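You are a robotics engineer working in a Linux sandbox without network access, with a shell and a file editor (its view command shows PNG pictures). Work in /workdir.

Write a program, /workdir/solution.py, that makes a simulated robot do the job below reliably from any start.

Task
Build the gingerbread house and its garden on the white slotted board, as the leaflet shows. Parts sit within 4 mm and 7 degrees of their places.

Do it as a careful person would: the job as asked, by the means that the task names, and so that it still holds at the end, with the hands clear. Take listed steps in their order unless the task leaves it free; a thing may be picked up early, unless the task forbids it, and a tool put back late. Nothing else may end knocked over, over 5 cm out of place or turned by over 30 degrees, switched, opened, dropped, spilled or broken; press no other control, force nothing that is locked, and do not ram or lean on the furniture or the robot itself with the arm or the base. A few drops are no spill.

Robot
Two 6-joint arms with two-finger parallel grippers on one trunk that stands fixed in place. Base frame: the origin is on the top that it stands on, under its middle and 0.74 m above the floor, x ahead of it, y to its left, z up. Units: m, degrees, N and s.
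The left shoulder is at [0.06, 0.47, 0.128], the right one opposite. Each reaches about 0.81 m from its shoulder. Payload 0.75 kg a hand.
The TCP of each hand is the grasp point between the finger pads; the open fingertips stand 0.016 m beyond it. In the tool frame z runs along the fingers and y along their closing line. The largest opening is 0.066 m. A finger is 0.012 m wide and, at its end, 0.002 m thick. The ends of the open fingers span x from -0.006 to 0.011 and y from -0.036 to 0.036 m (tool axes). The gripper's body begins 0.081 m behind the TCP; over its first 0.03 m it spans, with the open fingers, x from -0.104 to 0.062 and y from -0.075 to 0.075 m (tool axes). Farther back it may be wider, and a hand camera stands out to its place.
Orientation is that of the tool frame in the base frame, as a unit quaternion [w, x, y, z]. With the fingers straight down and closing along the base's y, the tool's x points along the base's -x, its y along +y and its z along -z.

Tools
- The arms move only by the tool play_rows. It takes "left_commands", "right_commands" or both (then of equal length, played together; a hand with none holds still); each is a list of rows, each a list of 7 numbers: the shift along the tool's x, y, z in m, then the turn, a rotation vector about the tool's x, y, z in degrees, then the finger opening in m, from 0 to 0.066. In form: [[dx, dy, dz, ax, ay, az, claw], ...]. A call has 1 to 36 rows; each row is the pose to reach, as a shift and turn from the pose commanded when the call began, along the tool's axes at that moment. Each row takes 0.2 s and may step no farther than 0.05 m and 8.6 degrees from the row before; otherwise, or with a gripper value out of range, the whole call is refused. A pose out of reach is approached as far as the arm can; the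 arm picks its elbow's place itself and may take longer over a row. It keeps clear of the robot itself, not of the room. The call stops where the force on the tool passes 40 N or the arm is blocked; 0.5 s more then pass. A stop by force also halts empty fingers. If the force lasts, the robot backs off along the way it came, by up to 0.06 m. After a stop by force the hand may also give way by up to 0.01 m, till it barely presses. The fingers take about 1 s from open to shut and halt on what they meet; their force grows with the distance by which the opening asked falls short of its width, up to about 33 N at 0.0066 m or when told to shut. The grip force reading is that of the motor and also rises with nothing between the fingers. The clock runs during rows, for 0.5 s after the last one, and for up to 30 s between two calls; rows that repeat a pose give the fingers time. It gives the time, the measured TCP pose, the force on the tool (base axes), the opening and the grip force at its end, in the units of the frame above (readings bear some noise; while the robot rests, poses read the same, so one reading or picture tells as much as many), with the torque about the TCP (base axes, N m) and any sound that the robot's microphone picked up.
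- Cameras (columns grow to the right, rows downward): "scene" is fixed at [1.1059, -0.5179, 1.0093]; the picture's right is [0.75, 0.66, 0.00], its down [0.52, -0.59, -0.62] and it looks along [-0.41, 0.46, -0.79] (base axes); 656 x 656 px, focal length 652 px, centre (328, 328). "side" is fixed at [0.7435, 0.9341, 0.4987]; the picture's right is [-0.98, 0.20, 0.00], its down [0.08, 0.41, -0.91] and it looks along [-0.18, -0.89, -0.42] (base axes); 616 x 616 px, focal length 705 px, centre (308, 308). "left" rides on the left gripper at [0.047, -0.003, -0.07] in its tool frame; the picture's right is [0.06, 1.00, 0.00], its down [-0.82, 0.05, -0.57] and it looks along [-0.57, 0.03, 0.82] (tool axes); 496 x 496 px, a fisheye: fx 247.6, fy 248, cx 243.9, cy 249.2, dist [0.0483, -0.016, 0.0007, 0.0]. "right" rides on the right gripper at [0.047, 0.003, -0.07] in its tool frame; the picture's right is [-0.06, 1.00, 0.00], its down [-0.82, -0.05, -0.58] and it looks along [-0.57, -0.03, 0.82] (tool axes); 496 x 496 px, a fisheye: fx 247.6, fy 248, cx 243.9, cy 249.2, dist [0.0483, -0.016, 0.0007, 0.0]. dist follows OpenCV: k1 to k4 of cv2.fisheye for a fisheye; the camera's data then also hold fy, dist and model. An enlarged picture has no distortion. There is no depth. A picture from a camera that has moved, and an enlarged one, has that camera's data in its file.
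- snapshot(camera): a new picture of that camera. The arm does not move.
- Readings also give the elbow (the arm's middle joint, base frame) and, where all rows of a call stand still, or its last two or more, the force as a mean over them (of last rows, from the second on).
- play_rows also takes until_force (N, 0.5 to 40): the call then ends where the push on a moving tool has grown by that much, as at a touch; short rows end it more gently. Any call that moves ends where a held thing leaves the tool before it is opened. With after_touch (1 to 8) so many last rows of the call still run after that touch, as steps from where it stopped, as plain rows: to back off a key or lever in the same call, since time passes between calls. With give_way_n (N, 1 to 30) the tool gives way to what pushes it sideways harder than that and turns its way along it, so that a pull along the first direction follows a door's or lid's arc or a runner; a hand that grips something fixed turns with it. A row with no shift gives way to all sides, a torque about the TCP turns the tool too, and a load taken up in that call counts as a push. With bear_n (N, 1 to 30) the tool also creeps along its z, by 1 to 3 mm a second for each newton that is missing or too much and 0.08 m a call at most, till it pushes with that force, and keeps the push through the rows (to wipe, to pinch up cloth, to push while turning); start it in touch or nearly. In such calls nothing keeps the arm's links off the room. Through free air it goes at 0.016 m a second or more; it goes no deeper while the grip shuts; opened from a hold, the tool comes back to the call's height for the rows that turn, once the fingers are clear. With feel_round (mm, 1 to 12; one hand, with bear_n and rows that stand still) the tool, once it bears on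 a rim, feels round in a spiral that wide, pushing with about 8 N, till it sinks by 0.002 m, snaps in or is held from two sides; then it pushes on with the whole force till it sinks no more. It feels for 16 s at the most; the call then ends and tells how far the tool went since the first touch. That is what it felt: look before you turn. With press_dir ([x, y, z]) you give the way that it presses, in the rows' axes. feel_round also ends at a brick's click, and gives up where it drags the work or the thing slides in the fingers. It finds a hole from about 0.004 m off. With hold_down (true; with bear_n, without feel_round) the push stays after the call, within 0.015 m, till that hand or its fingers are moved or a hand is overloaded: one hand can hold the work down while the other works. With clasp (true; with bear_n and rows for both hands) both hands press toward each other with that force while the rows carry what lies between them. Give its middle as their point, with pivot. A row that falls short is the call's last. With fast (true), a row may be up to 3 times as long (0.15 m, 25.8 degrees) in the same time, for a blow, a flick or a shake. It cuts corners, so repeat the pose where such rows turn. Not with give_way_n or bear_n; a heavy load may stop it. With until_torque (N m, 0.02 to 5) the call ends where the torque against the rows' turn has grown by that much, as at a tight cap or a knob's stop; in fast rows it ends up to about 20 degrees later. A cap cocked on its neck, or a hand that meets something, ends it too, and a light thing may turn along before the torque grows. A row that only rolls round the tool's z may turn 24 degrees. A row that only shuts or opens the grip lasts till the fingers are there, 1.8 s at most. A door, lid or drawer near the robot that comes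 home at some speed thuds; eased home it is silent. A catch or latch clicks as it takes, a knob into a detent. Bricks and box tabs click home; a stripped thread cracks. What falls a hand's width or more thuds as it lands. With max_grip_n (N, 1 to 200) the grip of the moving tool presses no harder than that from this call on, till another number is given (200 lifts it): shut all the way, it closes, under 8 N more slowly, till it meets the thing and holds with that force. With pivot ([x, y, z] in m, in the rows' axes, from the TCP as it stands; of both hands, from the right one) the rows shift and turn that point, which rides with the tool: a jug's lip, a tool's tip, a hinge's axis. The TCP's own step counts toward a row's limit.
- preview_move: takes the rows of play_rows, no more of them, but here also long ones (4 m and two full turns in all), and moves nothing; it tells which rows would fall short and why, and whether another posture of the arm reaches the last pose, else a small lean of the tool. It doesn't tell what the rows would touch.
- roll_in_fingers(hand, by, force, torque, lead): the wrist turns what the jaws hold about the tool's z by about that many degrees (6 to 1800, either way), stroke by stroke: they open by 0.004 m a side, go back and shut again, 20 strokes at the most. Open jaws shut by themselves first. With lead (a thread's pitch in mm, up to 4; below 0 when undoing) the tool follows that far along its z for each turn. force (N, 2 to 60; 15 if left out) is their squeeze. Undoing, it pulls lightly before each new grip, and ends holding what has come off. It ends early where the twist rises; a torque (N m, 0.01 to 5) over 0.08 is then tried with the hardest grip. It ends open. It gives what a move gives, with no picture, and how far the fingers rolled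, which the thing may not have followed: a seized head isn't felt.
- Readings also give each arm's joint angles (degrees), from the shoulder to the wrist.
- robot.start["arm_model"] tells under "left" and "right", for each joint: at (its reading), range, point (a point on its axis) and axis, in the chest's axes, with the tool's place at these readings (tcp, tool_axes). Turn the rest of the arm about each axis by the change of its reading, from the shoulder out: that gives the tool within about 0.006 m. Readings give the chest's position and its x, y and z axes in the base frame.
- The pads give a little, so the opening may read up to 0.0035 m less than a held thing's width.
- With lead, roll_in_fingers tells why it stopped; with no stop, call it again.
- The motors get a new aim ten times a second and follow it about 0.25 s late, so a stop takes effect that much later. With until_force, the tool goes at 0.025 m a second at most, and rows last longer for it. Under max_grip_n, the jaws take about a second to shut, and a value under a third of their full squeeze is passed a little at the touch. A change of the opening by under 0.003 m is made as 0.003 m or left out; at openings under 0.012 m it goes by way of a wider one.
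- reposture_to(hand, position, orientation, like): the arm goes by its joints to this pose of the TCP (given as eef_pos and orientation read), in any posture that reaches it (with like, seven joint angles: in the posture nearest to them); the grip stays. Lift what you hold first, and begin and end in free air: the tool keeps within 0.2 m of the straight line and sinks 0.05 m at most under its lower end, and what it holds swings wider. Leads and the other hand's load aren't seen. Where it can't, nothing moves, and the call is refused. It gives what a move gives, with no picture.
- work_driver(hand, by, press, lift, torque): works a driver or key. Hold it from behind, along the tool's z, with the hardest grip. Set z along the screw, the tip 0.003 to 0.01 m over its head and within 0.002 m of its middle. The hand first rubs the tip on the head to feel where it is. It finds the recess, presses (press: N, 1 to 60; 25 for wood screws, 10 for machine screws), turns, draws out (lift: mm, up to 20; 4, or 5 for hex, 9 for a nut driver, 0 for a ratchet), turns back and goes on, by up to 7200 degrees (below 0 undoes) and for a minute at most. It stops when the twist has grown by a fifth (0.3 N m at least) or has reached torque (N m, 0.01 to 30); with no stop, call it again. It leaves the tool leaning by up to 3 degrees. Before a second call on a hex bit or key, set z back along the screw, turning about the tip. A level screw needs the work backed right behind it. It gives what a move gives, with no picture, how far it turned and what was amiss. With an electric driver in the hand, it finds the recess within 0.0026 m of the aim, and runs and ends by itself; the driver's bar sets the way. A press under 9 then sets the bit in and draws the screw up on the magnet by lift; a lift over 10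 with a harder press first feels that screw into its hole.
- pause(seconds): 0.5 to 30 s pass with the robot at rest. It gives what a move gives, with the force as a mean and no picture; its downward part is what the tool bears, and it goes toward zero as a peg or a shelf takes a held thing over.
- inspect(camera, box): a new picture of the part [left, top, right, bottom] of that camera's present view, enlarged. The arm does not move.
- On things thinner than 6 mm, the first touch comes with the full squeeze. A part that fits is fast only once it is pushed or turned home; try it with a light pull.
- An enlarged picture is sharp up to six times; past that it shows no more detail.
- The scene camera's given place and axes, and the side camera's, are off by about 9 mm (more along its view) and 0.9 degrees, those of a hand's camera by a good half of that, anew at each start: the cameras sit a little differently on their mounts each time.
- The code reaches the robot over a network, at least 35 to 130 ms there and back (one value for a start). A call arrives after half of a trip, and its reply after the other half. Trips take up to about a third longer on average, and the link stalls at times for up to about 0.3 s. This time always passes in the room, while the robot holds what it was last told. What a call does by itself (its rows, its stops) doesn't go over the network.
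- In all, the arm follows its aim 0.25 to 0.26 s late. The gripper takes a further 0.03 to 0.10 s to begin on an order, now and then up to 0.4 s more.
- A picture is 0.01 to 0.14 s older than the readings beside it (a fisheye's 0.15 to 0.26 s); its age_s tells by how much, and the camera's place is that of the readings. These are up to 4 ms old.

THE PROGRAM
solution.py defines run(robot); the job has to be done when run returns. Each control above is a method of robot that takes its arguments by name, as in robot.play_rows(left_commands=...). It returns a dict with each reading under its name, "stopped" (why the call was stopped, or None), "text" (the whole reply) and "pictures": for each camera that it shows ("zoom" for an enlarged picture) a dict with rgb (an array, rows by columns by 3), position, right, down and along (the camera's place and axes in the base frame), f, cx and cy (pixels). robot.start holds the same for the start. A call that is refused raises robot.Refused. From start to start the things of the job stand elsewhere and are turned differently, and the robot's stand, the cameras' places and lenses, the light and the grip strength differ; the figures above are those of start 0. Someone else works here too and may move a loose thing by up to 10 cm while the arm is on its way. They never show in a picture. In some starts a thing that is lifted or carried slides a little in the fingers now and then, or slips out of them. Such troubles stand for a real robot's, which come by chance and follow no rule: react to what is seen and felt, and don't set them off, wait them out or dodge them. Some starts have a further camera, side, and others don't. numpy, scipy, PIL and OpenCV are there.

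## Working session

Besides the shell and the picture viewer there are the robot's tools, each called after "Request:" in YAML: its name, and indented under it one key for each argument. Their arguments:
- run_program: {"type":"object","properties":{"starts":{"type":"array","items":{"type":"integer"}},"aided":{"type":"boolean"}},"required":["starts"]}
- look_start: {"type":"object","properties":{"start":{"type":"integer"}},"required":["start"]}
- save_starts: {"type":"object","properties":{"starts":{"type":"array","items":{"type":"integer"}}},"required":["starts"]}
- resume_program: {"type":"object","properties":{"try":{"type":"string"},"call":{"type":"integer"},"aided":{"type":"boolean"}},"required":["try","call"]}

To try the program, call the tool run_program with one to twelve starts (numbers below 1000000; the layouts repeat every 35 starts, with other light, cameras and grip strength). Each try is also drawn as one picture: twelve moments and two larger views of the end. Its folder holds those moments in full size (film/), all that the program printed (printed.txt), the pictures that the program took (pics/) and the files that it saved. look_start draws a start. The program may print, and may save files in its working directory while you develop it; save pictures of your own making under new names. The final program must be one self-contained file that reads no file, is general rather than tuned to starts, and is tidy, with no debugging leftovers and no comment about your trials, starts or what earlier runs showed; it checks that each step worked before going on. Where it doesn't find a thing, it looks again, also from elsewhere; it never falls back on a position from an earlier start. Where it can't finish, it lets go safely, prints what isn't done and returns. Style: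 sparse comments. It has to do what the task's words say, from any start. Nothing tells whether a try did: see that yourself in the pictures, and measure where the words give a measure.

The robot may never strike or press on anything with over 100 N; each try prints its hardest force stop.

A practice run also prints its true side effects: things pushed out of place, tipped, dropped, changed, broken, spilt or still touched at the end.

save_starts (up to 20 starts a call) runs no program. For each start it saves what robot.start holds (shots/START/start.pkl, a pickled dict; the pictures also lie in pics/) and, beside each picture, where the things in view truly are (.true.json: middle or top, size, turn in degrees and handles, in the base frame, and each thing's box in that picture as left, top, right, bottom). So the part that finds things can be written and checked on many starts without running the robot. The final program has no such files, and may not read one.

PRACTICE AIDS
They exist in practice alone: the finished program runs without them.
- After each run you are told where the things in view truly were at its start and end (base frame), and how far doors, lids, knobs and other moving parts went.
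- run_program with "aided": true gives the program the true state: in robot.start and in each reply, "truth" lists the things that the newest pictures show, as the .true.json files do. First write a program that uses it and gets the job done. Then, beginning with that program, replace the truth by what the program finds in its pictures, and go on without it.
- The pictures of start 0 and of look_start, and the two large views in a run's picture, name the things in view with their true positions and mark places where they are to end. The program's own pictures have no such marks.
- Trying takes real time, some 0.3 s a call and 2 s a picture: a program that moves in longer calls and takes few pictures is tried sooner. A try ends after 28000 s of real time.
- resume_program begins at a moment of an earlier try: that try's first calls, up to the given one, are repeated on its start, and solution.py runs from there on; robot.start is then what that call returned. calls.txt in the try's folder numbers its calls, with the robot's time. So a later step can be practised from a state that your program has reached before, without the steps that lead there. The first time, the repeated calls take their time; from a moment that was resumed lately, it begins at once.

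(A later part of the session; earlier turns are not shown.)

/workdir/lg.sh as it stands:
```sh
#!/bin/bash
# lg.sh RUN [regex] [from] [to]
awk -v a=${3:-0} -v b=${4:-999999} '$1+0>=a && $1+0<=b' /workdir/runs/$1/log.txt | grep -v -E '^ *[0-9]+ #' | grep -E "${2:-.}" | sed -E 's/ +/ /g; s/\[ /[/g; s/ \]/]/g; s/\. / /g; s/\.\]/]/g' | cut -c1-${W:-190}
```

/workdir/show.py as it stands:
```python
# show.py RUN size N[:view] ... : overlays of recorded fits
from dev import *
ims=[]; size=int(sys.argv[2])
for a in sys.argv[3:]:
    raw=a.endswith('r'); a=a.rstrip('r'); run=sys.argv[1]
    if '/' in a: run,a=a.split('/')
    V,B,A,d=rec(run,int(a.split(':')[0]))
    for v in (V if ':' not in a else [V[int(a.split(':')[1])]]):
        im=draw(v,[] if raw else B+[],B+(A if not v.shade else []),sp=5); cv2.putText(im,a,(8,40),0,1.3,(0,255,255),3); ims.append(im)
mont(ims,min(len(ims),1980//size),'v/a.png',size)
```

Request:
run_program:
  starts: [264,265,301,267,268,269,270,271,343,297]

```text
start 264: the program ran to its end; ended at 1608 s after 743 calls; force stops 0; side effects: none; picture: runs/038_start264/film.png
truly, at the start (base frame, m): slotted house board middle [0.456, -0.022, 0.01], turned -166.0 degrees; gingerbread wall middle [0.461, -0.413, 0.041], turned 88.0 degrees; gingerbread wall middle [0.407, -0.236, 0.041], turned 88.0 degrees; gingerbread gable middle [0.466, -0.27, 0.056], turned 88.0 degrees; gingerbread gable middle [0.402, -0.379, 0.056], turned 88.0 degrees; chocolate door biscuit middle [0.519, -0.439, 0.034], turned 88.0 degrees; gingerbread roof middle [0.586, -0.467, 0.026], turned -111.0 degrees; gingerbread roof middle [0.598, -0.255, 0.026], turned 88.0 degrees; gingerbread ridge middle [0.524, -0.262, 0.026], turned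 88.0 degrees; gingerbread chimney middle [0.521, -0.374, 0.031], turned 88.0 degrees; notched tree biscuit middle [0.384, 0.225, 0.047], turned 91.0 degrees; pointed tree biscuit middle [0.385, 0.335, 0.047], turned 89.0 degrees; gingerbread man middle [0.493, 0.278, 0.038], turned 89.0 degrees; snowman biscuit middle [0.494, 0.358, 0.037], turned 89.0 degrees; gingerbread fence middle [0.546, 0.196, 0.027], turned 89.0 degrees; gingerbread fence middle [0.547, 0.278, 0.027], turned 89.0 degrees
truly, at the end (base frame, m): slotted house board middle [0.42, 0.146, 0.01], turned -180.0 degrees; gingerbread wall middle [0.479, 0.111, 0.042], turned 90.0 degrees; gingerbread wall middle [0.401, 0.111, 0.042], turned 90.0 degrees; gingerbread gable middle [0.441, 0.066, 0.057], turned 0.0 degrees; gingerbread gable middle [0.44, 0.156, 0.057], turned -180.0 degrees; chocolate door biscuit middle [0.44, 0.168, 0.035], turned 0.0 degrees; gingerbread roof middle [0.478, 0.11, 0.102], turned -90.0 degrees; gingerbread roof middle [0.403, 0.112, 0.102], turned -90.0 degrees; gingerbread ridge middle [0.441, 0.111, 0.113], turned 90.0 degrees; gingerbread chimney middle [0.441, 0.112, 0.138], turned -90.0 degrees; notched tree biscuit middle [0.326, 0.09, 0.048], turned -179.0 degrees; pointed tree biscuit middle [0.326, 0.09, 0.062], turned 91.0 degrees; gingerbread man middle [0.496, 0.403, 0.038], turned 89.0 degrees; snowman biscuit middle [0.314, 0.167, 0.038], turned 0.0 degrees; gingerbread fence middle [0.549, 0.32, 0.027], turned 89.0 degrees; gingerbread fence middle [0.55, 0.401, 0.027], turned 89.0 degrees
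  File "solution.py", line 2265, in persist
    troubled(self, action, trouble)  #D
    ~~~~~~~~^^^^^^^^^^^^^^^^^^^^^^^
  File "solution.py", line 2633, in troubled
    raise Abort()
<run_path>.Abort

start 265: the program ran to its end; ended at 1402 s after 745 calls; force stops 0; side effects: none; picture: runs/038_start265/film.png
truly, at the start (base frame, m): slotted house board middle [0.499, 0.026, 0.01], turned -167.0 degrees; gingerbread wall middle [0.452, -0.349, 0.041], turned 87.0 degrees; gingerbread wall middle [0.401, -0.17, 0.041], turned 87.0 degrees; gingerbread gable middle [0.459, -0.206, 0.056], turned 87.0 degrees; gingerbread gable middle [0.393, -0.313, 0.056], turned 87.0 degrees; chocolate door biscuit middle [0.508, -0.376, 0.034], turned 87.0 degrees; gingerbread roof middle [0.62, -0.351, 0.026], turned 21.0 degrees; gingerbread roof middle [0.592, -0.194, 0.026], turned 87.0 degrees; gingerbread ridge middle [0.517, -0.199, 0.026], turned 87.0 degrees; gingerbread chimney middle [0.512, -0.311, 0.031], turned 87.0 degrees; notched tree biscuit middle [0.42, 0.274, 0.047], turned 82.0 degrees; pointed tree biscuit middle [0.435, 0.383, 0.047], turned 82.0 degrees; gingerbread man middle [0.535, 0.315, 0.038], turned 82.0 degrees; snowman biscuit middle [0.546, 0.394, 0.037], turned 82.0 degrees; gingerbread fence middle [0.577, 0.226, 0.027], turned 82.0 degrees; gingerbread fence middle [0.588, 0.307, 0.027], turned 82.0 degrees
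truly, at the end (base frame, m): slotted house board middle [0.504, 0.03, 0.01], turned -176.0 degrees; gingerbread wall middle [0.565, -0.002, 0.042], turned 94.0 degrees; gingerbread wall middle [0.487, -0.007, 0.042], turned 94.0 degrees; gingerbread gable middle [0.529, -0.049, 0.057], turned 4.0 degrees; gingerbread gable middle [0.524, 0.041, 0.057], turned -176.0 degrees; chocolate door biscuit middle [0.523, 0.053, 0.035], turned 4.0 degrees; gingerbread roof middle [0.564, -0.003, 0.102], turned 94.0 degrees; gingerbread roof middle [0.489, -0.007, 0.102], turned 94.0 degrees; gingerbread ridge middle [0.527, -0.004, 0.113], turned 94.0 degrees; gingerbread chimney middle [0.527, -0.004, 0.138], turned -86.0 degrees; notched tree biscuit middle [0.413, -0.032, 0.048], turned -176.0 degrees; pointed tree biscuit middle [0.413, -0.031, 0.062], turned 94.0 degrees; gingerbread man middle [0.45, 0.058, 0.039], turned -176.0 degrees; snowman biscuit middle [0.397, 0.045, 0.038], turned 4.0 degrees; gingerbread fence middle [0.588, 0.119, 0.028], turned 4.0 degrees; gingerbread fence middle [0.464, 0.111, 0.028], turned -176.0 degrees
The house and its garden are built.

start 301: the program ran to its end; ended at 1391 s after 737 calls; force stops 0; side effects: none; picture: runs/038_start301/film.png
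truly, at the start (base frame, m): slotted house board middle [0.453, -0.002, 0.01], turned 91.0 degrees; gingerbread wall middle [0.44, -0.41, 0.041], turned 93.0 degrees; gingerbread wall middle [0.371, -0.237, 0.041], turned 93.0 degrees; gingerbread gable middle [0.433, -0.267, 0.056], turned 93.0 degrees; gingerbread gable middle [0.379, -0.38, 0.056], turned 93.0 degrees; chocolate door biscuit middle [0.5, -0.431, 0.034], turned 93.0 degrees; gingerbread roof middle [0.601, -0.445, 0.026], turned -10.0 degrees; gingerbread roof middle [0.6, -0.259, 0.026], turned -45.0 degrees; gingerbread ridge middle [0.49, -0.254, 0.026], turned 93.0 degrees; gingerbread chimney middle [0.647, -0.383, 0.012], turned 113.0 degrees; notched tree biscuit middle [0.391, 0.222, 0.047], turned 89.0 degrees; pointed tree biscuit middle [0.394, 0.332, 0.047], turned 89.0 degrees; gingerbread man middle [0.501, 0.274, 0.038], turned 89.0 degrees; snowman biscuit middle [0.503, 0.354, 0.037], turned 89.0 degrees; gingerbread fence middle [0.553, 0.191, 0.027], turned 89.0 degrees; gingerbread fence middle [0.555, 0.273, 0.027], turned 89.0 degrees
truly, at the end (base frame, m): slotted house board middle [0.456, 0.0, 0.01], turned 90.0 degrees; gingerbread wall middle [0.421, -0.059, 0.042], turned -180.0 degrees; gingerbread wall middle [0.421, 0.019, 0.042], turned -180.0 degrees; gingerbread gable middle [0.376, -0.02, 0.057], turned 90.0 degrees; gingerbread gable middle [0.466, -0.02, 0.057], turned 90.0 degrees; chocolate door biscuit middle [0.479, -0.02, 0.035], turned -90.0 degrees; gingerbread roof middle [0.421, -0.057, 0.102], turned 0.0 degrees; gingerbread roof middle [0.423, 0.018, 0.102], turned 0.0 degrees; gingerbread ridge middle [0.421, -0.02, 0.113], turned -180.0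 degrees; gingerbread chimney middle [0.422, -0.02, 0.138], turned -180.0 degrees; notched tree biscuit middle [0.401, 0.094, 0.048], turned 90.0 degrees; pointed tree biscuit middle [0.401, 0.094, 0.062], turned 1.0 degrees; gingerbread man middle [0.488, 0.052, 0.039], turned 90.0 degrees; snowman biscuit middle [0.477, 0.106, 0.038], turned 90.0 degrees; gingerbread fence middle [0.541, -0.089, 0.028], turned 90.0 degrees; gingerbread fence middle [0.54, 0.035, 0.028], turned 90.0 degrees
The house and its garden are built.

start 267: the program ran to its end; ended at 1338 s after 674 calls; force stops 0; side effects: none; picture: runs/038_start267/film.png
truly, at the start (base frame, m): slotted house board middle [0.493, 0.029, 0.01], turned 9.0 degrees; gingerbread wall middle [0.473, -0.36, 0.041], turned 91.0 degrees; gingerbread wall middle [0.409, -0.185, 0.041], turned 91.0 degrees; gingerbread gable middle [0.47, -0.217, 0.056], turned 91.0 degrees; gingerbread gable middle [0.413, -0.328, 0.056], turned 91.0 degrees; chocolate door biscuit middle [0.532, -0.382, 0.034], turned 91.0 degrees; gingerbread roof middle [0.655, -0.405, 0.025], turned 176.0 degrees; gingerbread roof middle [0.62, -0.202, 0.026], turned -143.0 degrees; gingerbread ridge middle [0.528, -0.205, 0.026], turned 91.0 degrees; gingerbread chimney middle [0.518, -0.315, 0.031], turned 146.0 degrees; notched tree biscuit middle [0.438, 0.277, 0.047], turned 94.0 degrees; pointed tree biscuit middle [0.431, 0.386, 0.047], turned 94.0 degrees; gingerbread man middle [0.542, 0.339, 0.038], turned 94.0 degrees; snowman biscuit middle [0.537, 0.418, 0.037], turned 94.0 degrees; gingerbread fence middle [0.602, 0.26, 0.027], turned 94.0 degrees; gingerbread fence middle [0.596, 0.342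, 0.027], turned 94.0 degrees
truly, at the end (base frame, m): slotted house board middle [0.468, 0.031, 0.01], turned 3.0 degrees; gingerbread wall middle [0.407, 0.063, 0.042], turned 93.0 degrees; gingerbread wall middle [0.485, 0.067, 0.042], turned -87.0 degrees; gingerbread gable middle [0.444, 0.11, 0.057], turned 3.0 degrees; gingerbread gable middle [0.448, 0.02, 0.057], turned -177.0 degrees; chocolate door biscuit middle [0.449, 0.008, 0.035], turned 3.0 degrees; gingerbread roof middle [0.484, 0.067, 0.102], turned -87.0 degrees; gingerbread roof middle [0.409, 0.064, 0.102], turned -87.0 degrees; gingerbread ridge middle [0.447, 0.065, 0.113], turned -87.0 degrees; gingerbread chimney middle [0.447, 0.065, 0.138], turned -88.0 degrees; notched tree biscuit middle [0.56, 0.09, 0.048], turned 3.0 degrees; pointed tree biscuit middle [0.56, 0.09, 0.062], turned 93.0 degrees; gingerbread man middle [0.521, 0.002, 0.039], turned 3.0 degrees; snowman biscuit middle [0.575, 0.014, 0.038], turned 3.0 degrees; gingerbread fence middle [0.382, -0.057, 0.028], turned 2.0 degrees; gingerbread fence middle [0.507, -0.051, 0.028], turned 3.0 degrees
The house and its garden are built.

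start 268: the program ran to its end; ended at 1323 s after 723 calls; force stops 0; side effects: none; picture: runs/038_start268/film.png
truly, at the start (base frame, m): slotted house board middle [0.479, -0.032, 0.01], turned 91.0 degrees; gingerbread wall middle [0.47, -0.418, 0.041], turned 91.0 degrees; gingerbread wall middle [0.409, -0.242, 0.041], turned 91.0 degrees; gingerbread gable middle [0.469, -0.275, 0.056], turned 91.0 degrees; gingerbread gable middle [0.41, -0.385, 0.056], turned 91.0 degrees; chocolate door biscuit middle [0.529, -0.441, 0.034], turned 91.0 degrees; gingerbread roof middle [0.633, -0.42, 0.026], turned -79.0 degrees; gingerbread roof middle [0.601, -0.254, 0.026], turned 91.0 degrees; gingerbread ridge middle [0.527, -0.264, 0.026], turned 91.0 degrees; gingerbread chimney middle [0.563, -0.452, 0.031], turned -155.0 degrees; notched tree biscuit middle [0.428, 0.245, 0.047], turned 75.0 degrees; pointed tree biscuit middle [0.456, 0.351, 0.047], turned 75.0 degrees; gingerbread man middle [0.546, 0.27, 0.038], turned 75.0 degrees; snowman biscuit middle [0.567, 0.347, 0.037], turned 75.0 degrees; gingerbread fence middle [0.577, 0.177, 0.027], turned 75.0 degrees; gingerbread fence middle [0.599, 0.256, 0.027], turned 75.0 degrees
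truly, at the end (base frame, m): slotted house board middle [0.481, -0.031, 0.01], turned 90.0 degrees; gingerbread wall middle [0.446, -0.089, 0.042], turned -180.0 degrees; gingerbread wall middle [0.446, -0.012, 0.042], turned -179.0 degrees; gingerbread gable middle [0.401, -0.051, 0.057], turned 90.0 degrees; gingerbread gable middle [0.491, -0.05, 0.057], turned 90.0 degrees; chocolate door biscuit middle [0.504, -0.051, 0.035], turned -90.0 degrees; gingerbread roof middle [0.445, -0.088, 0.102], turned -180.0 degrees; gingerbread roof middle [0.446, -0.013, 0.102], turned -180.0 degrees; gingerbread ridge middle [0.446, -0.05, 0.113], turned -180.0 degrees; gingerbread chimney middle [0.446, -0.05, 0.138], turned 0.0 degrees; notched tree biscuit middle [0.426, 0.064, 0.048], turned 90.0 degrees; pointed tree biscuit middle [0.426, 0.064, 0.062], turned 0.0 degrees; gingerbread man middle [0.513, 0.022, 0.039], turned 90.0 degrees; snowman biscuit middle [0.502, 0.075, 0.038], turned 90.0 degrees; gingerbread fence middle [0.565, -0.12, 0.028], turned 90.0 degrees; gingerbread fence middle [0.565, 0.005, 0.028], turned 90.0 degrees
The house and its garden are built.

start 269: the program ran to its end; ended at 1384 s after 720 calls; force stops 0; side effects: none; picture: runs/038_start269/film.png
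truly, at the start (base frame, m): slotted house board middle [0.49, 0.061, 0.01], turned -172.0 degrees; gingerbread wall middle [0.508, -0.366, 0.041], turned 97.0 degrees; gingerbread wall middle [0.427, -0.199, 0.041], turned 97.0 degrees; gingerbread gable middle [0.491, -0.224, 0.056], turned 97.0 degrees; gingerbread gable middle [0.445, -0.341, 0.056], turned 97.0 degrees; chocolate door biscuit middle [0.569, -0.383, 0.034], turned 97.0 degrees; gingerbread roof middle [0.664, -0.364, 0.026], turned -120.0 degrees; gingerbread roof middle [0.651, -0.142, 0.026], turned 37.0 degrees; gingerbread ridge middle [0.547, -0.207, 0.026], turned 97.0 degrees; gingerbread chimney middle [0.548, -0.333, 0.031], turned 127.0 degrees; notched tree biscuit middle [0.44, 0.275, 0.047], turned 90.0 degrees; pointed tree biscuit middle [0.44, 0.385, 0.047], turned 90.0 degrees; gingerbread man middle [0.548, 0.33, 0.038], turned 90.0 degrees; snowman biscuit middle [0.548, 0.41, 0.037], turned 90.0 degrees; gingerbread fence middle [0.602, 0.248, 0.027], turned 90.0 degrees; gingerbread fence middle [0.602, 0.33, 0.027], turned 90.0 degrees
truly, at the end (base frame, m): slotted house board middle [0.499, 0.065, 0.01], turned -180.0 degrees; gingerbread wall middle [0.559, 0.03, 0.042], turned 90.0 degrees; gingerbread wall middle [0.481, 0.03, 0.042], turned 90.0 degrees; gingerbread gable middle [0.52, -0.015, 0.057], turned -180.0 degrees; gingerbread gable middle [0.52, 0.075, 0.057], turned -180.0 degrees; chocolate door biscuit middle [0.519, 0.087, 0.035], turned 0.0 degrees; gingerbread roof middle [0.557, 0.029, 0.102], turned -90.0 degrees; gingerbread roof middle [0.482, 0.03, 0.102], turned -90.0 degrees; gingerbread ridge middle [0.52, 0.03, 0.113], turned 90.0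 degrees; gingerbread chimney middle [0.52, 0.03, 0.138], turned 89.0 degrees; notched tree biscuit middle [0.404, 0.01, 0.048], turned 180.0 degrees; pointed tree biscuit middle [0.404, 0.01, 0.062], turned 90.0 degrees; gingerbread man middle [0.447, 0.097, 0.039], turned -180.0 degrees; snowman biscuit middle [0.393, 0.087, 0.038], turned 0.0 degrees; gingerbread fence middle [0.589, 0.149, 0.028], turned 0.0 degrees; gingerbread fence middle [0.464, 0.149, 0.028], turned -179.0 degrees
The house and its garden are built.

start 270: the program ran to its end; ended at 1420 s after 751 calls; force stops 0; side effects: none; picture: runs/038_start270/film.png
truly, at the start (base frame, m): slotted house board middle [0.505, 0.033, 0.01], turned 87.0 degrees; gingerbread wall middle [0.473, -0.363, 0.041], turned 94.0 degrees; gingerbread wall middle [0.401, -0.192, 0.041], turned 94.0 degrees; gingerbread gable middle [0.463, -0.221, 0.056], turned 94.0 degrees; gingerbread gable middle [0.411, -0.334, 0.056], turned 94.0 degrees; chocolate door biscuit middle [0.532, -0.384, 0.034], turned 94.0 degrees; gingerbread roof middle [0.625, -0.411, 0.025], turned 172.0 degrees; gingerbread roof middle [0.649, -0.272, 0.025], turned 112.0 degrees; gingerbread ridge middle [0.521, -0.207, 0.026], turned 94.0 degrees; gingerbread chimney middle [0.676, -0.155, 0.012], turned 8.0 degrees; notched tree biscuit middle [0.433, 0.307, 0.047], turned 90.0 degrees; pointed tree biscuit middle [0.432, 0.417, 0.047], turned 90.0 degrees; gingerbread man middle [0.541, 0.363, 0.038], turned 90.0 degrees; snowman biscuit middle [0.54, 0.443, 0.037], turned 90.0 degrees; gingerbread fence middle [0.595, 0.281, 0.027], turned 90.0 degrees; gingerbread fence middle [0.595, 0.363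, 0.027], turned 90.0 degrees
truly, at the end (base frame, m): slotted house board middle [0.433, 0.186, 0.01], turned 93.0 degrees; gingerbread wall middle [0.401, 0.125, 0.042], turned -177.0 degrees; gingerbread wall middle [0.397, 0.203, 0.042], turned -177.0 degrees; gingerbread gable middle [0.354, 0.162, 0.057], turned 93.0 degrees; gingerbread gable middle [0.444, 0.166, 0.057], turned 93.0 degrees; chocolate door biscuit middle [0.456, 0.167, 0.035], turned -87.0 degrees; gingerbread roof middle [0.397, 0.201, 0.102], turned -177.0 degrees; gingerbread roof middle [0.4, 0.127, 0.102], turned 3.0 degrees; gingerbread ridge middle [0.399, 0.164, 0.113], turned -177.0 degrees; gingerbread chimney middle [0.4, 0.164, 0.138], turned -177.0 degrees; notched tree biscuit middle [0.374, 0.278, 0.048], turned 93.0 degrees; pointed tree biscuit middle [0.374, 0.278, 0.062], turned 3.0 degrees; gingerbread man middle [0.504, 0.477, 0.038], turned 88.0 degrees; snowman biscuit middle [0.452, 0.259, 0.036], turned -88.0 degrees; gingerbread fence middle [0.555, 0.393, 0.027], turned 88.0 degrees; gingerbread fence middle [0.558, 0.475, 0.027], turned 88.0 degrees
  File "solution.py", line 2265, in persist
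    troubled(self, action, trouble)  #D
    ~~~~~~~~^^^^^^^^^^^^^^^^^^^^^^^
  File "solution.py", line 2633, in troubled
    raise Abort()
<run_path>.Abort

start 271: the program ran to its end; ended at 1237 s after 655 calls; force stops 0; side effects: none; picture: runs/038_start271/film.png
truly, at the start (base frame, m): slotted house board middle [0.495, 0.019, 0.01], turned -179.0 degrees; gingerbread wall middle [0.468, -0.405, 0.041], turned 92.0 degrees; gingerbread wall middle [0.402, -0.231, 0.041], turned 92.0 degrees; gingerbread gable middle [0.463, -0.262, 0.056], turned 92.0 degrees; gingerbread gable middle [0.407, -0.374, 0.056], turned 92.0 degrees; chocolate door biscuit middle [0.527, -0.427, 0.034], turned 92.0 degrees; gingerbread roof middle [0.599, -0.386, 0.026], turned 92.0 degrees; gingerbread roof middle [0.594, -0.238, 0.026], turned 92.0 degrees; gingerbread ridge middle [0.52, -0.25, 0.026], turned 92.0 degrees; gingerbread chimney middle [0.524, -0.362, 0.031], turned 92.0 degrees; notched tree biscuit middle [0.419, 0.255, 0.047], turned 87.0 degrees; pointed tree biscuit middle [0.424, 0.365, 0.047], turned 87.0 degrees; gingerbread man middle [0.53, 0.305, 0.038], turned 87.0 degrees; snowman biscuit middle [0.533, 0.385, 0.037], turned 87.0 degrees; gingerbread fence middle [0.58, 0.221, 0.027], turned 87.0 degrees; gingerbread fence middle [0.583, 0.303, 0.027], turned 87.0 degrees
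truly, at the end (base frame, m): slotted house board middle [0.494, 0.021, 0.01], turned 177.0 degrees; gingerbread wall middle [0.551, -0.017, 0.042], turned 87.0 degrees; gingerbread wall middle [0.473, -0.013, 0.042], turned 87.0 degrees; gingerbread gable middle [0.51, -0.06, 0.057], turned 177.0 degrees; gingerbread gable middle [0.514, 0.03, 0.057], turned 177.0 degrees; chocolate door biscuit middle [0.515, 0.043, 0.035], turned -3.0 degrees; gingerbread roof middle [0.475, -0.012, 0.102], turned -93.0 degrees; gingerbread roof middle [0.55, -0.018, 0.102], turned 87.0 degrees; gingerbread ridge middle [0.512, -0.015, 0.113], turned 87.0 degrees; gingerbread chimney middle [0.512, -0.015, 0.138], turned 87.0 degrees; notched tree biscuit middle [0.396, -0.029, 0.048], turned 177.0 degrees; pointed tree biscuit middle [0.396, -0.03, 0.062], turned 86.0 degrees; gingerbread man middle [0.444, 0.055, 0.039], turned 177.0 degrees; snowman biscuit middle [0.389, 0.049, 0.038], turned -4.0 degrees; gingerbread fence middle [0.588, 0.1, 0.028], turned -3.0 degrees; gingerbread fence middle [0.463, 0.106, 0.028], turned 177.0 degrees
The house and its garden are built.

start 343: the program ran to its end; ended at 1287 s after 686 calls; force stops 0; side effects: none; picture: runs/038_start343/film.png
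truly, at the start (base frame, m): slotted house board middle [0.519, 0.035, 0.01], turned -101.0 degrees; gingerbread wall middle [0.473, -0.369, 0.041], turned 92.0 degrees; gingerbread wall middle [0.407, -0.195, 0.041], turned 92.0 degrees; gingerbread gable middle [0.468, -0.226, 0.056], turned 92.0 degrees; gingerbread gable middle [0.412, -0.338, 0.056], turned 92.0 degrees; chocolate door biscuit middle [0.531, -0.391, 0.034], turned 92.0 degrees; gingerbread roof middle [0.622, -0.343, 0.026], turned -3.0 degrees; gingerbread roof middle [0.634, -0.226, 0.026], turned -40.0 degrees; gingerbread ridge middle [0.526, -0.214, 0.026], turned 92.0 degrees; gingerbread chimney middle [0.616, -0.445, 0.012], turned 172.0 degrees; notched tree biscuit middle [0.441, 0.336, 0.047], turned 73.0 degrees; pointed tree biscuit middle [0.473, 0.441, 0.047], turned 73.0 degrees; gingerbread man middle [0.56, 0.357, 0.038], turned 73.0 degrees; snowman biscuit middle [0.583, 0.434, 0.037], turned 73.0 degrees; gingerbread fence middle [0.588, 0.263, 0.027], turned 73.0 degrees; gingerbread fence middle [0.612, 0.342, 0.027], turned 73.0 degrees
truly, at the end (base frame, m): slotted house board middle [0.529, 0.036, 0.01], turned -89.0 degrees; gingerbread wall middle [0.564, 0.018, 0.042], turned -179.0 degrees; gingerbread wall middle [0.564, 0.096, 0.042], turned -179.0 degrees; gingerbread gable middle [0.609, 0.057, 0.057], turned 90.0 degrees; gingerbread gable middle [0.519, 0.056, 0.057], turned 90.0 degrees; chocolate door biscuit middle [0.507, 0.057, 0.035], turned 91.0 degrees; gingerbread roof middle [0.564, 0.019, 0.102], turned 0.0 degrees; gingerbread roof middle [0.566, 0.094, 0.102], turned 0.0 degrees; gingerbread ridge middle [0.564, 0.057, 0.113], turned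 -179.0 degrees; gingerbread chimney middle [0.564, 0.057, 0.138], turned 2.0 degrees; notched tree biscuit middle [0.585, -0.058, 0.048], turned -90.0 degrees; pointed tree biscuit middle [0.585, -0.058, 0.062], turned -180.0 degrees; gingerbread man middle [0.497, -0.015, 0.039], turned -89.0 degrees; snowman biscuit middle [0.508, -0.069, 0.038], turned -89.0 degrees; gingerbread fence middle [0.445, 0.125, 0.028], turned 90.0 degrees; gingerbread fence middle [0.446, 0.001, 0.028], turned 90.0 degrees
The house and its garden are built.

start 297: the program ran to its end; ended at 509 s after 267 calls; force stops 0; side effects: none; picture: runs/038_start297/film.png
truly, at the start (base frame, m): slotted house board middle [0.53, 0.04, 0.01], turned 90.0 degrees; gingerbread wall middle [0.48, -0.353, 0.041], turned 90.0 degrees; gingerbread wall middle [0.42, -0.177, 0.041], turned 90.0 degrees; gingerbread gable middle [0.48, -0.21, 0.056], turned 90.0 degrees; gingerbread gable middle [0.42, -0.32, 0.056], turned 90.0 degrees; chocolate door biscuit middle [0.538, -0.377, 0.034], turned 90.0 degrees; gingerbread roof middle [0.631, -0.419, 0.023], turned -86.0 degrees; gingerbread roof middle [0.601, -0.187, 0.026], turned -80.0 degrees; gingerbread ridge middle [0.538, -0.2, 0.026], turned 90.0 degrees; gingerbread chimney middle [0.521, -0.419, 0.017], turned 0.0 degrees; notched tree biscuit middle [0.44, 0.275, 0.047], turned 90.0 degrees; pointed tree biscuit middle [0.44, 0.385, 0.047], turned 90.0 degrees; gingerbread man middle [0.548, 0.33, 0.038], turned 90.0 degrees; snowman biscuit middle [0.548, 0.41, 0.037], turned 90.0 degrees; gingerbread fence middle [0.602, 0.248, 0.027], turned 90.0 degrees; gingerbread fence middle [0.602, 0.33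, 0.027], turned 90.0 degrees
truly, at the end (base frame, m): slotted house board middle [0.441, -0.196, 0.01], turned 87.0 degrees; gingerbread wall middle [0.249, -0.253, 0.036], turned -3.0 degrees; gingerbread wall middle [0.403, -0.252, 0.042], turned 177.0 degrees; gingerbread gable middle [0.422, -0.449, 0.056], turned 92.0 degrees; gingerbread gable middle [0.365, -0.56, 0.056], turned 91.0 degrees; chocolate door biscuit middle [0.485, -0.615, 0.034], turned 92.0 degrees; gingerbread roof middle [0.559, -0.57, 0.026], turned -57.0 degrees; gingerbread roof middle [0.542, -0.422, 0.026], turned -78.0 degrees; gingerbread ridge middle [0.48, -0.438, 0.026], turned 92.0 degrees; gingerbread chimney middle [0.531, -0.618, 0.031], turned -57.0 degrees; notched tree biscuit middle [0.385, 0.451, 0.047], turned 88.0 degrees; pointed tree biscuit middle [0.389, 0.561, 0.047], turned 88.0 degrees; gingerbread man middle [0.495, 0.502, 0.038], turned 88.0 degrees; snowman biscuit middle [0.498, 0.582, 0.037], turned 87.0 degrees; gingerbread fence middle [0.545, 0.418, 0.027], turned 88.0 degrees; gingerbread fence middle [0.548, 0.499, 0.027], turned 87.0 degrees
  File "solution.py", line 2265, in persist
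    troubled(self, action, trouble)  #D
    ~~~~~~~~^^^^^^^^^^^^^^^^^^^^^^^
  File "solution.py", line 2633, in troubled
    raise Abort()
<run_path>.Abort
```

```bash
cd /workdir; for s in 264 265 301 267 268 269 270 271 343 297; do echo "== $s"; W=200 ./lg.sh 038_start$s 'TROUBLE|UNBUILT' ; done; for s in 264 270 297; do echo "=== $s"; n=$(grep -n TROUBLE runs/038_start$s/log.txt | tail -6 | head -1 | sed -E 's/^[0-9]+: *([0-9]+).*/\1/'); W=150 ./lg.sh 038_start$s . 0 $((n+1)) | tail -28; done
```

```text
== 264
 439 TROUBLE dock Interrupted('the fingertip does not get down beside the board') call 111 at ['dock', 'slide', 'push']
1770 TROUBLE step Missing(<<run_path>.Body object at 0x7fe496c52e50>) snowman call 492 at ['step', 'fit_in', 'release']
2017 TROUBLE step Interrupted('no snowman is to be found') call 543 at ['step']
2212 TROUBLE step Interrupted('no snowman is to be found') call 593 at ['step']
2412 TROUBLE step Interrupted('no snowman is to be found') call 643 at ['step']
2616 TROUBLE step Interrupted('no snowman is to be found') call 693 at ['step']
2821 TROUBLE step Interrupted('no snowman is to be found') call 743 at ['step']
== 265
1820 TROUBLE step Awkward('the snowman does not go in') call 489 at ['step', 'fit_in']
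== 301
 512 TROUBLE dock Interrupted('the board has been moved') call 135 at ['dock', 'slide', 'push', 'verify']
== 267
== 268
 397 TROUBLE dock Interrupted('the board has been moved') call 99 at ['dock', 'slide', 'push', 'verify']
== 269
2055 TROUBLE step Awkward('the fence does not go in') call 584 at ['step', 'fit_in']
== 270
1819 TROUBLE step Awkward('the snowman does not go in') call 523 at ['step', 'fit_in']
2055 TROUBLE step Awkward('the snowman does not go in') call 590 at ['step', 'fit_in']
2233 TROUBLE step Missing(<<run_path>.Body object at 0x7f85ee96ae50>) snowman call 643 at ['step', 'fit_in', 'release']
2268 TROUBLE step Interrupted('the snowman cannot be brought to its place') call 654 at ['step', 'fetch']
2448 TROUBLE step Interrupted('the snowman cannot be brought to its place') call 703 at ['step', 'fetch']
2604 TROUBLE step Interrupted('the snowman cannot be brought to its place') call 751 at ['step', 'fetch']
== 271
 949 TROUBLE step Interrupted('the roof is not in its place') call 252 at ['step']
== 343
== 297
 769 TROUBLE step Interrupted('stopped in row 24 (right hand): the held thing left the tool; the commanded pose is now the measured one') call 215 at ['step', 'fit_in', 'slot_in', 'hover', 'approach',
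 873 TROUBLE step Interrupted('the wall cannot be brought to its place') call 246 at ['step', 'fetch']
 888 TROUBLE step Interrupted('the wall cannot be brought to its place') call 251 at ['step', 'fetch']
 896 TROUBLE step Interrupted('the wall cannot be brought to its place') call 255 at ['step', 'fetch']
 905 TROUBLE step Interrupted('the wall cannot be brought to its place') call 259 at ['step', 'fetch']
 915 TROUBLE step Interrupted('the wall cannot be brought to its place') call 263 at ['step', 'fetch']
 923 TROUBLE step Interrupted('the wall cannot be brought to its place') call 267 at ['step', 'fetch']
=== 264
1737 above [-2.15 2.47 2.09] 1 1
1746 swept [2.82 -0.76 -7.9] [-6.2, 4.9, 3.3]
1755 pressed [3.75 -0.89 -13.53] [1.1, 2.1, 13.6]
1770 observe hs share 0.84 1740 ground 0.86 wider 1 5 3 | snowman 0.32/112 [-0.5 3.6 0.9 -3.8 0 1.7] rec 94
1770 TROUBLE step Missing(<<run_path>.Body object at 0x7fe496c52e50>) snowman call 492 at ['step', 'fit_in', 'release']
1770 CHECKPOINT trouble492 call 492 cpu 134 mem ['247992', '219948'] robot t 928.70
 File "solution.py", line 2262, in persist
 return action(*args)
 File "solution.py", line 2397, in step
 raise Interrupted('no %s is to be found' % kind)
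<run_path>.Interrupted: no snowman is to be found
During handling of the above exception, another exception occurred:
Traceback (most recent call last):
 File "solution.py", line 2654, in run
 job.work()
 ~~~~~~~~^^
 File "solution.py", line 2514, in work
 self.build(self.arms['left'], GARDEN)
 ~~~~~~~~~~^^^^^^^^^^^^^^^^^^^^^^^^^^^
 File "solution.py", line 2479, in build
 self.persist(self.step, arm, steps)
 ~~~~~~~~~~~~^^^^^^^^^^^^^^^^^^^^^^^
 File "solution.py", line 2265, in persist
 troubled(self, action, trouble) #D
 ~~~~~~~~^^^^^^^^^^^^^^^^^^^^^^^
 File "solution.py", line 2633, in troubled
 raise Abort()
<run_path>.Abort
=== 270
1819 observe hs share 0.86 2253 ground 0.85 wider 1 5 2 | snowman 0.81/111 [12.5 -0.6 2.2 -1.2 -15.7 0.3] rec 96
1819 TROUBLE step Awkward('the snowman does not go in') call 523 at ['step', 'fit_in']
1819 CHECKPOINT trouble523 call 523 cpu 128 mem ['263696', '241096'] robot t 955.00
 File "solution.py", line 2262, in persist
 return action(*args)
 File "solution.py", line 2404, in step
 self.fetch(arm, part, board, seat[None])
 ~~~~~~~~~~^^^^^^^^^^^^^^^^^^^^^^^^^^^^^^
 File "solution.py", line 1769, in fetch
 raise Interrupted('the %s cannot be brought to its place' % part.kind)
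<run_path>.Interrupted: the snowman cannot be brought to its place
During handling of the above exception, another exception occurred:
Traceback (most recent call last):
 File "solution.py", line 2654, in run
 job.work()
 ~~~~~~~~^^
 File "solution.py", line 2514, in work
 self.build(self.arms['left'], GARDEN)
 ~~~~~~~~~~^^^^^^^^^^^^^^^^^^^^^^^^^^^
 File "solution.py", line 2479, in build
 self.persist(self.step, arm, steps)
 ~~~~~~~~~~~~^^^^^^^^^^^^^^^^^^^^^^^
 File "solution.py", line 2265, in persist
 troubled(self, action, trouble) #D
 ~~~~~~~~^^^^^^^^^^^^^^^^^^^^^^^
 File "solution.py", line 2633, in troubled
 raise Abort()
<run_path>.Abort
=== 297
 873 FETCH wall inf inf [-36 0 66] tilt 50.00
 873 TROUBLE step Interrupted('the wall cannot be brought to its place') call 246 at ['step', 'fetch']
 873 CHECKPOINT trouble246 call 246 cpu 98 mem ['248740', '211304'] robot t 490.20
 File "solution.py", line 2262, in persist
 return action(*args)
 File "solution.py", line 2404, in step
 self.fetch(arm, part, board, seat[None])
 ~~~~~~~~~~^^^^^^^^^^^^^^^^^^^^^^^^^^^^^^
 File "solution.py", line 1769, in fetch
 raise Interrupted('the %s cannot be brought to its place' % part.kind)
<run_path>.Interrupted: the wall cannot be brought to its place
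During handling of the above exception, another exception occurred:
Traceback (most recent call last):
 File "solution.py", line 2654, in run
 job.work()
 ~~~~~~~~^^
 File "solution.py", line 2513, in work
 self.build(self.arms['right'], BUILDING)
 ~~~~~~~~~~^^^^^^^^^^^^^^^^^^^^^^^^^^^^^^
 File "solution.py", line 2479, in build
 self.persist(self.step, arm, steps)
 ~~~~~~~~~~~~^^^^^^^^^^^^^^^^^^^^^^^
 File "solution.py", line 2265, in persist
 troubled(self, action, trouble) #D
 ~~~~~~~~^^^^^^^^^^^^^^^^^^^^^^^
 File "solution.py", line 2633, in troubled
 raise Abort()
<run_path>.Abort
```

```bash
cd /workdir && lg(){ grep -E '^ *[0-9]+ ' runs/$1/log.txt | awk -v a=$3 -v b=$4 '$1+0>=a && $1+0<=b' | grep -v -E '^ *[0-9]+ #' | grep -E "$2" | sed -E 's/ +/ /g; s/\[ /[/g; s/\. / /g; s/observe //; s/ground [0-9.]+ wider//' | cut -c1-130; }; echo 264; lg 038_start264 'snowman|above|swept|pressed|rocked' 1690 1900 | head -24; echo 270; lg 038_start270 'snowman|above|swept|pressed|rocked|gripped|display' 1660 2270 | head -90; echo 265; lg 038_start265 'snowman|above|swept|pressed|rocked|gripped|display' 1640 1830 | head -30; echo 297; lg 038_start297 'wall|gripped' 740 875 | head -14
```

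```text
264
1699 FETCH snowman 0.04 inf [0 0 48.] tilt 0.00
1708 h share 0.94 509 | snowman 0.76/38 [0.5 0.2 0 0.1 0.2 -0.3] rec 92
1733 hs share 0.90 1161 | snowman 0.72/100 [-0.2 0.2 -0 0.1 0.5 0.4] rec 93
1737 above [-2.15 2.47 2.09] 1 1
1746 swept [2.82 -0.76 -7.9 ] [-6.2, 4.9, 3.3]
1755 pressed [3.75 -0.89 -13.53] [1.1, 2.1, 13.6]
1770 hs share 0.84 1740  1 5 3 | snowman 0.32/112 [-0.5 3.6 0.9 -3.8 0 1.7] rec 94
1770 TROUBLE step Missing(<<run_path>.Body object at 0x7fe496c52e50>) snowman call 492 at ['step', 'fit_in', 'release']
1804 find snowman 0.68 [312 168.8 5.8 -1.3 -0.1 -179.7] 0.84
1804 seek [311.77 174.97 38.8 ] ['snowman'] rec 99
1815 glimpse snowman 0.18 [504.38 86.23 27.91]
1833 find snowman 0.36 [313.2 166.1 7.4 2 -14.7 -176.3] 9.60
1833 seek [504.38 86.23 27.91] ['snowman'] rec 102
1844 glimpse snowman 0.19 [503.58 84.73 26.31]
1844 glimpse snowman 0.25 [509.54 78.99 51.55]
1863 find snowman 0.68 [312.2 168.9 5.9 -0.9 0.1 -179.3] 0.62
1863 seek [311.77 174.97 38.8 ] ['snowman'] rec 105
1880 find snowman 0.40 [313.9 167.1 7.2 3 -13.3 -176.6] 8.85
1881 seek [311.77 174.97 38.8 ] ['snowman'] rec 107
270
1665 hs share 0.85 2258 | snowman 0.64/116 [-0.6 -0 1.4 0.2 -0.8 0.2] rec 91
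1671 above [3.5 2.44 2.76] -1 1
1681 swept [-2.56 -2.43 -5.35] [-7.5, 4.4, 4.7]
1697 rocked [-8.21 -1.99 -3.67] [-0.6, -1.3, 10.2]
1714 hs share 0.85 2244  1 5 3 | snowman 0.67/100 [9.9 0.9 1.7 1 -12.2 -1 ] rec 92
1729 hs share 0.84 2260 | snowman 0.63/115 [-0.2 -0.1 0 -0.1 0.4 0.2] rec 93
1733 above [-5.43 4.93 2.68] 1 1
1745 swept [-1.81 -0.99 -4.76] [-1.0, -1.0, 8.9]
1754 rocked [2.99 -2.96 -3.66] [-3.5, 2.3, 13.7]
1763 hs share 0.84 2257 | snowman 0.63/137 [-7.4 0.9 1.3 1.1 8.9 -0.3] rec 94
1773 hs share 0.86 2265 | snowman 0.73/132 [-0.4 -0.2 0.9 -0.1 0.7 0.2] rec 95
1777 above [5.53 5.23 1.66] -1 1
1793 swept [-2.74 -0.62 -6.28] [-6.1, 4.6, 4.0]
1808 rocked [-8.66 0.2 -4.69] [-2.9, -1.0, 9.8]
1819 hs share 0.86 2253  1 5 2 | snowman 0.81/111 [12.5 -0.6 2.2 -1.2 -15.7 0.3] rec 96
1819 TROUBLE step Awkward('the snowman does not go in') call 523 at ['step', 'fit_in']
1848 hs share 0.88 1343 | snowman 0.55/115 [0.3 0.3 -0.8 0 0.1 0 ] rec 99
1852 above [-3.82 2.66 2.04] 1 1
1857 swept [1.26 -0.38 -8.88] [-10.4, -5.3, 1.8]
1862 pressed [0.59 -1.48 -17.25] [1.8, 1.6, 13.0]
1869 hs share 0.90 1435 | snowman 0.80/113 [0.4 -0.4 0.1 -0.2 -0.1 0.3] rec 100
1869 RESULT snowman [0.4 -0.4 0.1 -0.2 -0.1 0.3] 0
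1869 FETCH snowman 0.20 inf [0 0 48.] tilt 10.00
1873 h share 0.90 449 | snowman 0.76/51 [-0.3 -0.2 -0.1 -0.4 -0.4 0.2] rec 101
1876 gripped 7.30 20.60 [-1.1 -0.1 0.3 0.1 -0.2 -0.3]
1888 hs share 0.81 2244 | snowman 0.66/111 [0.8 0.2 0.8 0.2 0.4 0 ] rec 102
1891 above [4.32 3.62 2.06] -1 1
1897 swept [-1.03 -1.1 -5.92] [-6.0, 4.6, 4.1]
1905 rocked [-6.81 -1.81 -4.57] [-5.0, 2.7, 7.3]
1916 hs share 0.83 2228 | snowman 0.65/94 [9.5 0.9 1.4 1 -11.5 0.1] rec 103
1926 hs share 0.82 2301 | snowman 0.79/128 [-1.4 -0.3 1.3 -0.3 0.2 -0.5] rec 104
1930 above [-5.11 4.09 2.8 ] 1 1
1939 swept [-4.59 -0.56 -3.26] [5.6, -4.4, 4.0]
1948 rocked [2.1 -2.62 -3.18] [-3.6, 1.0, 14.7]
1956 hs share 0.84 2253 | snowman 0.72/122 [-4.8 1.1 0.1 0.9 6.6 -0.2] rec 105
1961 above [-4.86 -4.26 2.44] 1 -1
1972 swept [-3.08 -0.1 -4.63] [5.7, -4.4, 2.8]
1981 rocked [2.67 -1.59 -3.82] [-1.4, 0.4, 12.2]
1990 hs share 0.83 2272 | snowman 0.71/117 [-6.1 -0.8 2 -0.6 8.4 0.6] rec 106
1996 above [5.41 5.51 1.43] -1 1
2013 swept [-1.1 -0.44 -6.2 ] [-8.3, 6.2, 3.8]
2027 rocked [-6.43 -0.87 -4.31] [-7.6, 3.5, 7.3]
2039 hs share 0.84 2227 | snowman 0.67/90 [8.5 0.4 1.3 0.3 -10.2 0.6] rec 107
2039 display 8.58 35.00 0.63
2055 hs share 0.87 2341 | snowman 0.64/134 [8 0.4 1 0.4 -10 0.2] rec 108
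2055 TROUBLE step Awkward('the snowman does not go in') call 590 at ['step', 'fit_in']
2082 hs share 0.89 1257 | snowman 0.66/114 [-0.5 -0.2 0 -0.2 -1.5 -0.2] rec 111
2085 above [-2.82 1.38 2.62] 1 1
2090 swept [0.23 -1.96 -7.29] [-8.7, -3.2, 1.4]
2097 pressed [0.44 -5.95 -8.43] [-2.8, 0.1, 19.4]
2110 hs share 0.89 1250 | snowman 0.73/119 [1 0.7 0.5 0.7 0.1 -0.1] rec 112
2114 above [-3.49 -4.02 1.16] 1 -1
2123 swept [0.59 -2.11 -7.95] [-8.1, -2.7, 1.3]
2128 pressed [1.88 -7.4 -8.39] [-2.0, -0.3, 20.5]
2139 hs share 0.89 1347 | snowman 0.67/122 [-0.9 -0.4 1.8 -0.4 1.5 0.4] rec 113
2141 above [4.94 4.01 2.87] -1 1
2151 swept [-0.68 0.5 -10.25] [1.6, 1.2, 4.5]
2157 pressed [-0.17 -1.26 -16.17] [-0.9, -1.3, 14.1]
2164 hs share 0.90 1379 | snowman 0.75/96 [-0.2 -0.3 1 -0.1 0.1 -0.2] rec 114
2164 RESULT snowman [-0.2 -0.3 1 -0.1 0.1 -0.2] 2
2164 FETCH snowman 0.24 inf [0 0 43.] tilt 0.00
2169 h share 0.93 417 | snowman 0.85/51 [0.2 0.1 -0 -0.1 0 -0.1] rec 115
2173 gripped 7.30 20.80 [0.2 0.1 0.7 -0 -0.1 -0.2]
2191 hs share 0.83 2218 | snowman 0.69/116 [-0.1 -0.3 -0.2 -0.5 -0.2 0.3] rec 116
2195 above [4.54 3.36 0.33] -1 1
2205 swept [-1.67 -1.97 -6.06] [-7.9, 5.2, 4.0]
2215 rocked [-7.97 -1.81 -5.38] [-5.7, 1.3, 5.2]
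2220 pressed [-15.91 -1.7 -10.51] [-0.7, -7.2, 13.9]
2233 hs share 0.79 2182  1 1 3 | snowman 0.07/97 [0.2 0.1 0.2 1.1 0.2 0 ] rec 117
2233 TROUBLE step Missing(<<run_path>.Body object at 0x7f85ee96ae50>) snowman call 643 at ['step', 'fit_in', 'release']
2261 find snowman 0.78 [733 57.1 5.6 79.2 -34.9 12.6] 86.36
2268 FETCH snowman inf inf [-12 0 33.] tilt 50.00
2268 TROUBLE step Interrupted('the snowman cannot be brought to its place') call 654 at ['step', 'fetch']
265
1640 FETCH snowman 0.04 inf [0 0 48.] tilt 0.00
1647 h share 0.93 477 | snowman 0.94/51 [0.4 0.1 0.1 -0 0.3 -0.3] rec 85
1651 gripped 7.10 24.10 [-0.6 0.7 0.7 0 0.2 0 ]
1670 hs share 0.92 1155 | snowman 0.67/131 [-1.1 -0.8 -0.9 -0.9 0.7 0.5] rec 86
1675 above [-2.01 2.65 2.24] 1 1
1686 swept [3.08 -1.24 -2.22] [-6.1, 4.4, 11.7]
1698 hs share 0.92 1183  1 5 2 | snowman 0.81/139 [-3.5 2.9 2.4 3.1 4.8 -0.6] rec 87
1707 above [-3.71 -3.37 1.52] 1 -1
1724 swept [5.89 -3.68 -1.09] [-6.7, 3.4, 13.7]
1737 hs share 0.89 1452 | snowman 0.78/150 [-7.2 -0.8 1.5 -0.9 8.6 0.5] rec 88
1744 hs share 0.88 1552 | snowman 0.82/148 [-0 -0 -0.1 -0.2 0.3 -0.4] rec 89
1748 above [5.24 -3.84 1.69] -1 -1
1766 swept [5.66 -1.73 -0.83] [6.1, -2.2, 6.3]
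1780 hs share 0.87 1301 | snowman 0.83/142 [-2.8 -1.1 0 -1.2 3.8 -0.1] rec 90
1785 above [-4.38 4.47 1.86] 1 1
1800 swept [3.27 -0.33 -7.2 ] [-3.7, 3.5, 3.8]
1808 pressed [8.32 -1.26 -9.87] [-0.2, 1.9, 16.7]
1820 hs share 0.86 1502 | snowman 0.87/143 [-7.6 -0.1 1.6 -0.4 9 -0.5] rec 91
1820 TROUBLE step Awkward('the snowman does not go in') call 489 at ['step', 'fit_in']
297
 746 FETCH wall 0.00 inf [0 0 51.] tilt 0.00
 753 h share 0.83 794 | wall 0.85/70 [0.4 -0.3 -0 -0.2 0.1 -0.1] rec 40
 757 gripped 6.70 25.50 [-1.6 0.5 0.7 -0.1 0.1 0.1]
 805 find wall 1.35 [252.7 -233.2 72.1 -5.4 -179.8 0.4] 179.61
 815 FETCH wall 0.11 inf [0 0 51.] tilt 0.00
 825 h share 0.95 603 | wall 0.86/70 [0.4 -0.5 0.1 -0.1 0.1 -0 ] rec 47
 829 gripped 6.70 25.10 [-1.1 0.1 1.1 -0.3 -0.1 0.4]
 848 hs share 0.97 1654 | wall 0.91/221 [-0.1 -0.1 -0.1 -0.1 -0.1 0.1] rec 48
 872 hs share 0.97 1823 | wall 0.96/174 [-0.3 0.1 -0 0.3 -0 0.1] rec 49
 872 RESULT wall [-0.3 0.1 -0 0.3 -0 0.1] 0
 873 FETCH wall inf inf [-36 0 66.] tilt 50.00
 873 TROUBLE step Interrupted('the wall cannot be brought to its place') call 246 at ['step', 'fetch']
```

```bash
cd /workdir && r(){ grep -E "snowman.*rec [0-9]+" runs/$1/log.txt | grep observe | sed -E 's/.*rec ([0-9]+).*/\1/' | tr '\n' ' '; }; A=($(r 038_start270)); echo ${A[@]}; python3 show.py 038_start264 490 93:0 93:1 94:0 94:1 038_start270/${A[0]}:0 038_start270/${A[1]}:0 038_start270/${A[1]}:1 038_start270/${A[2]}:1 038_start270/${A[3]}:0 038_start270/${A[3]}:1 038_start270/96:0 038_start270/96:1
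```

```text
90 91 92 93 94 95 96 99 100 101 102 103 104 105 106 107 108 111 112 113 114 115 116 117 125 152
```

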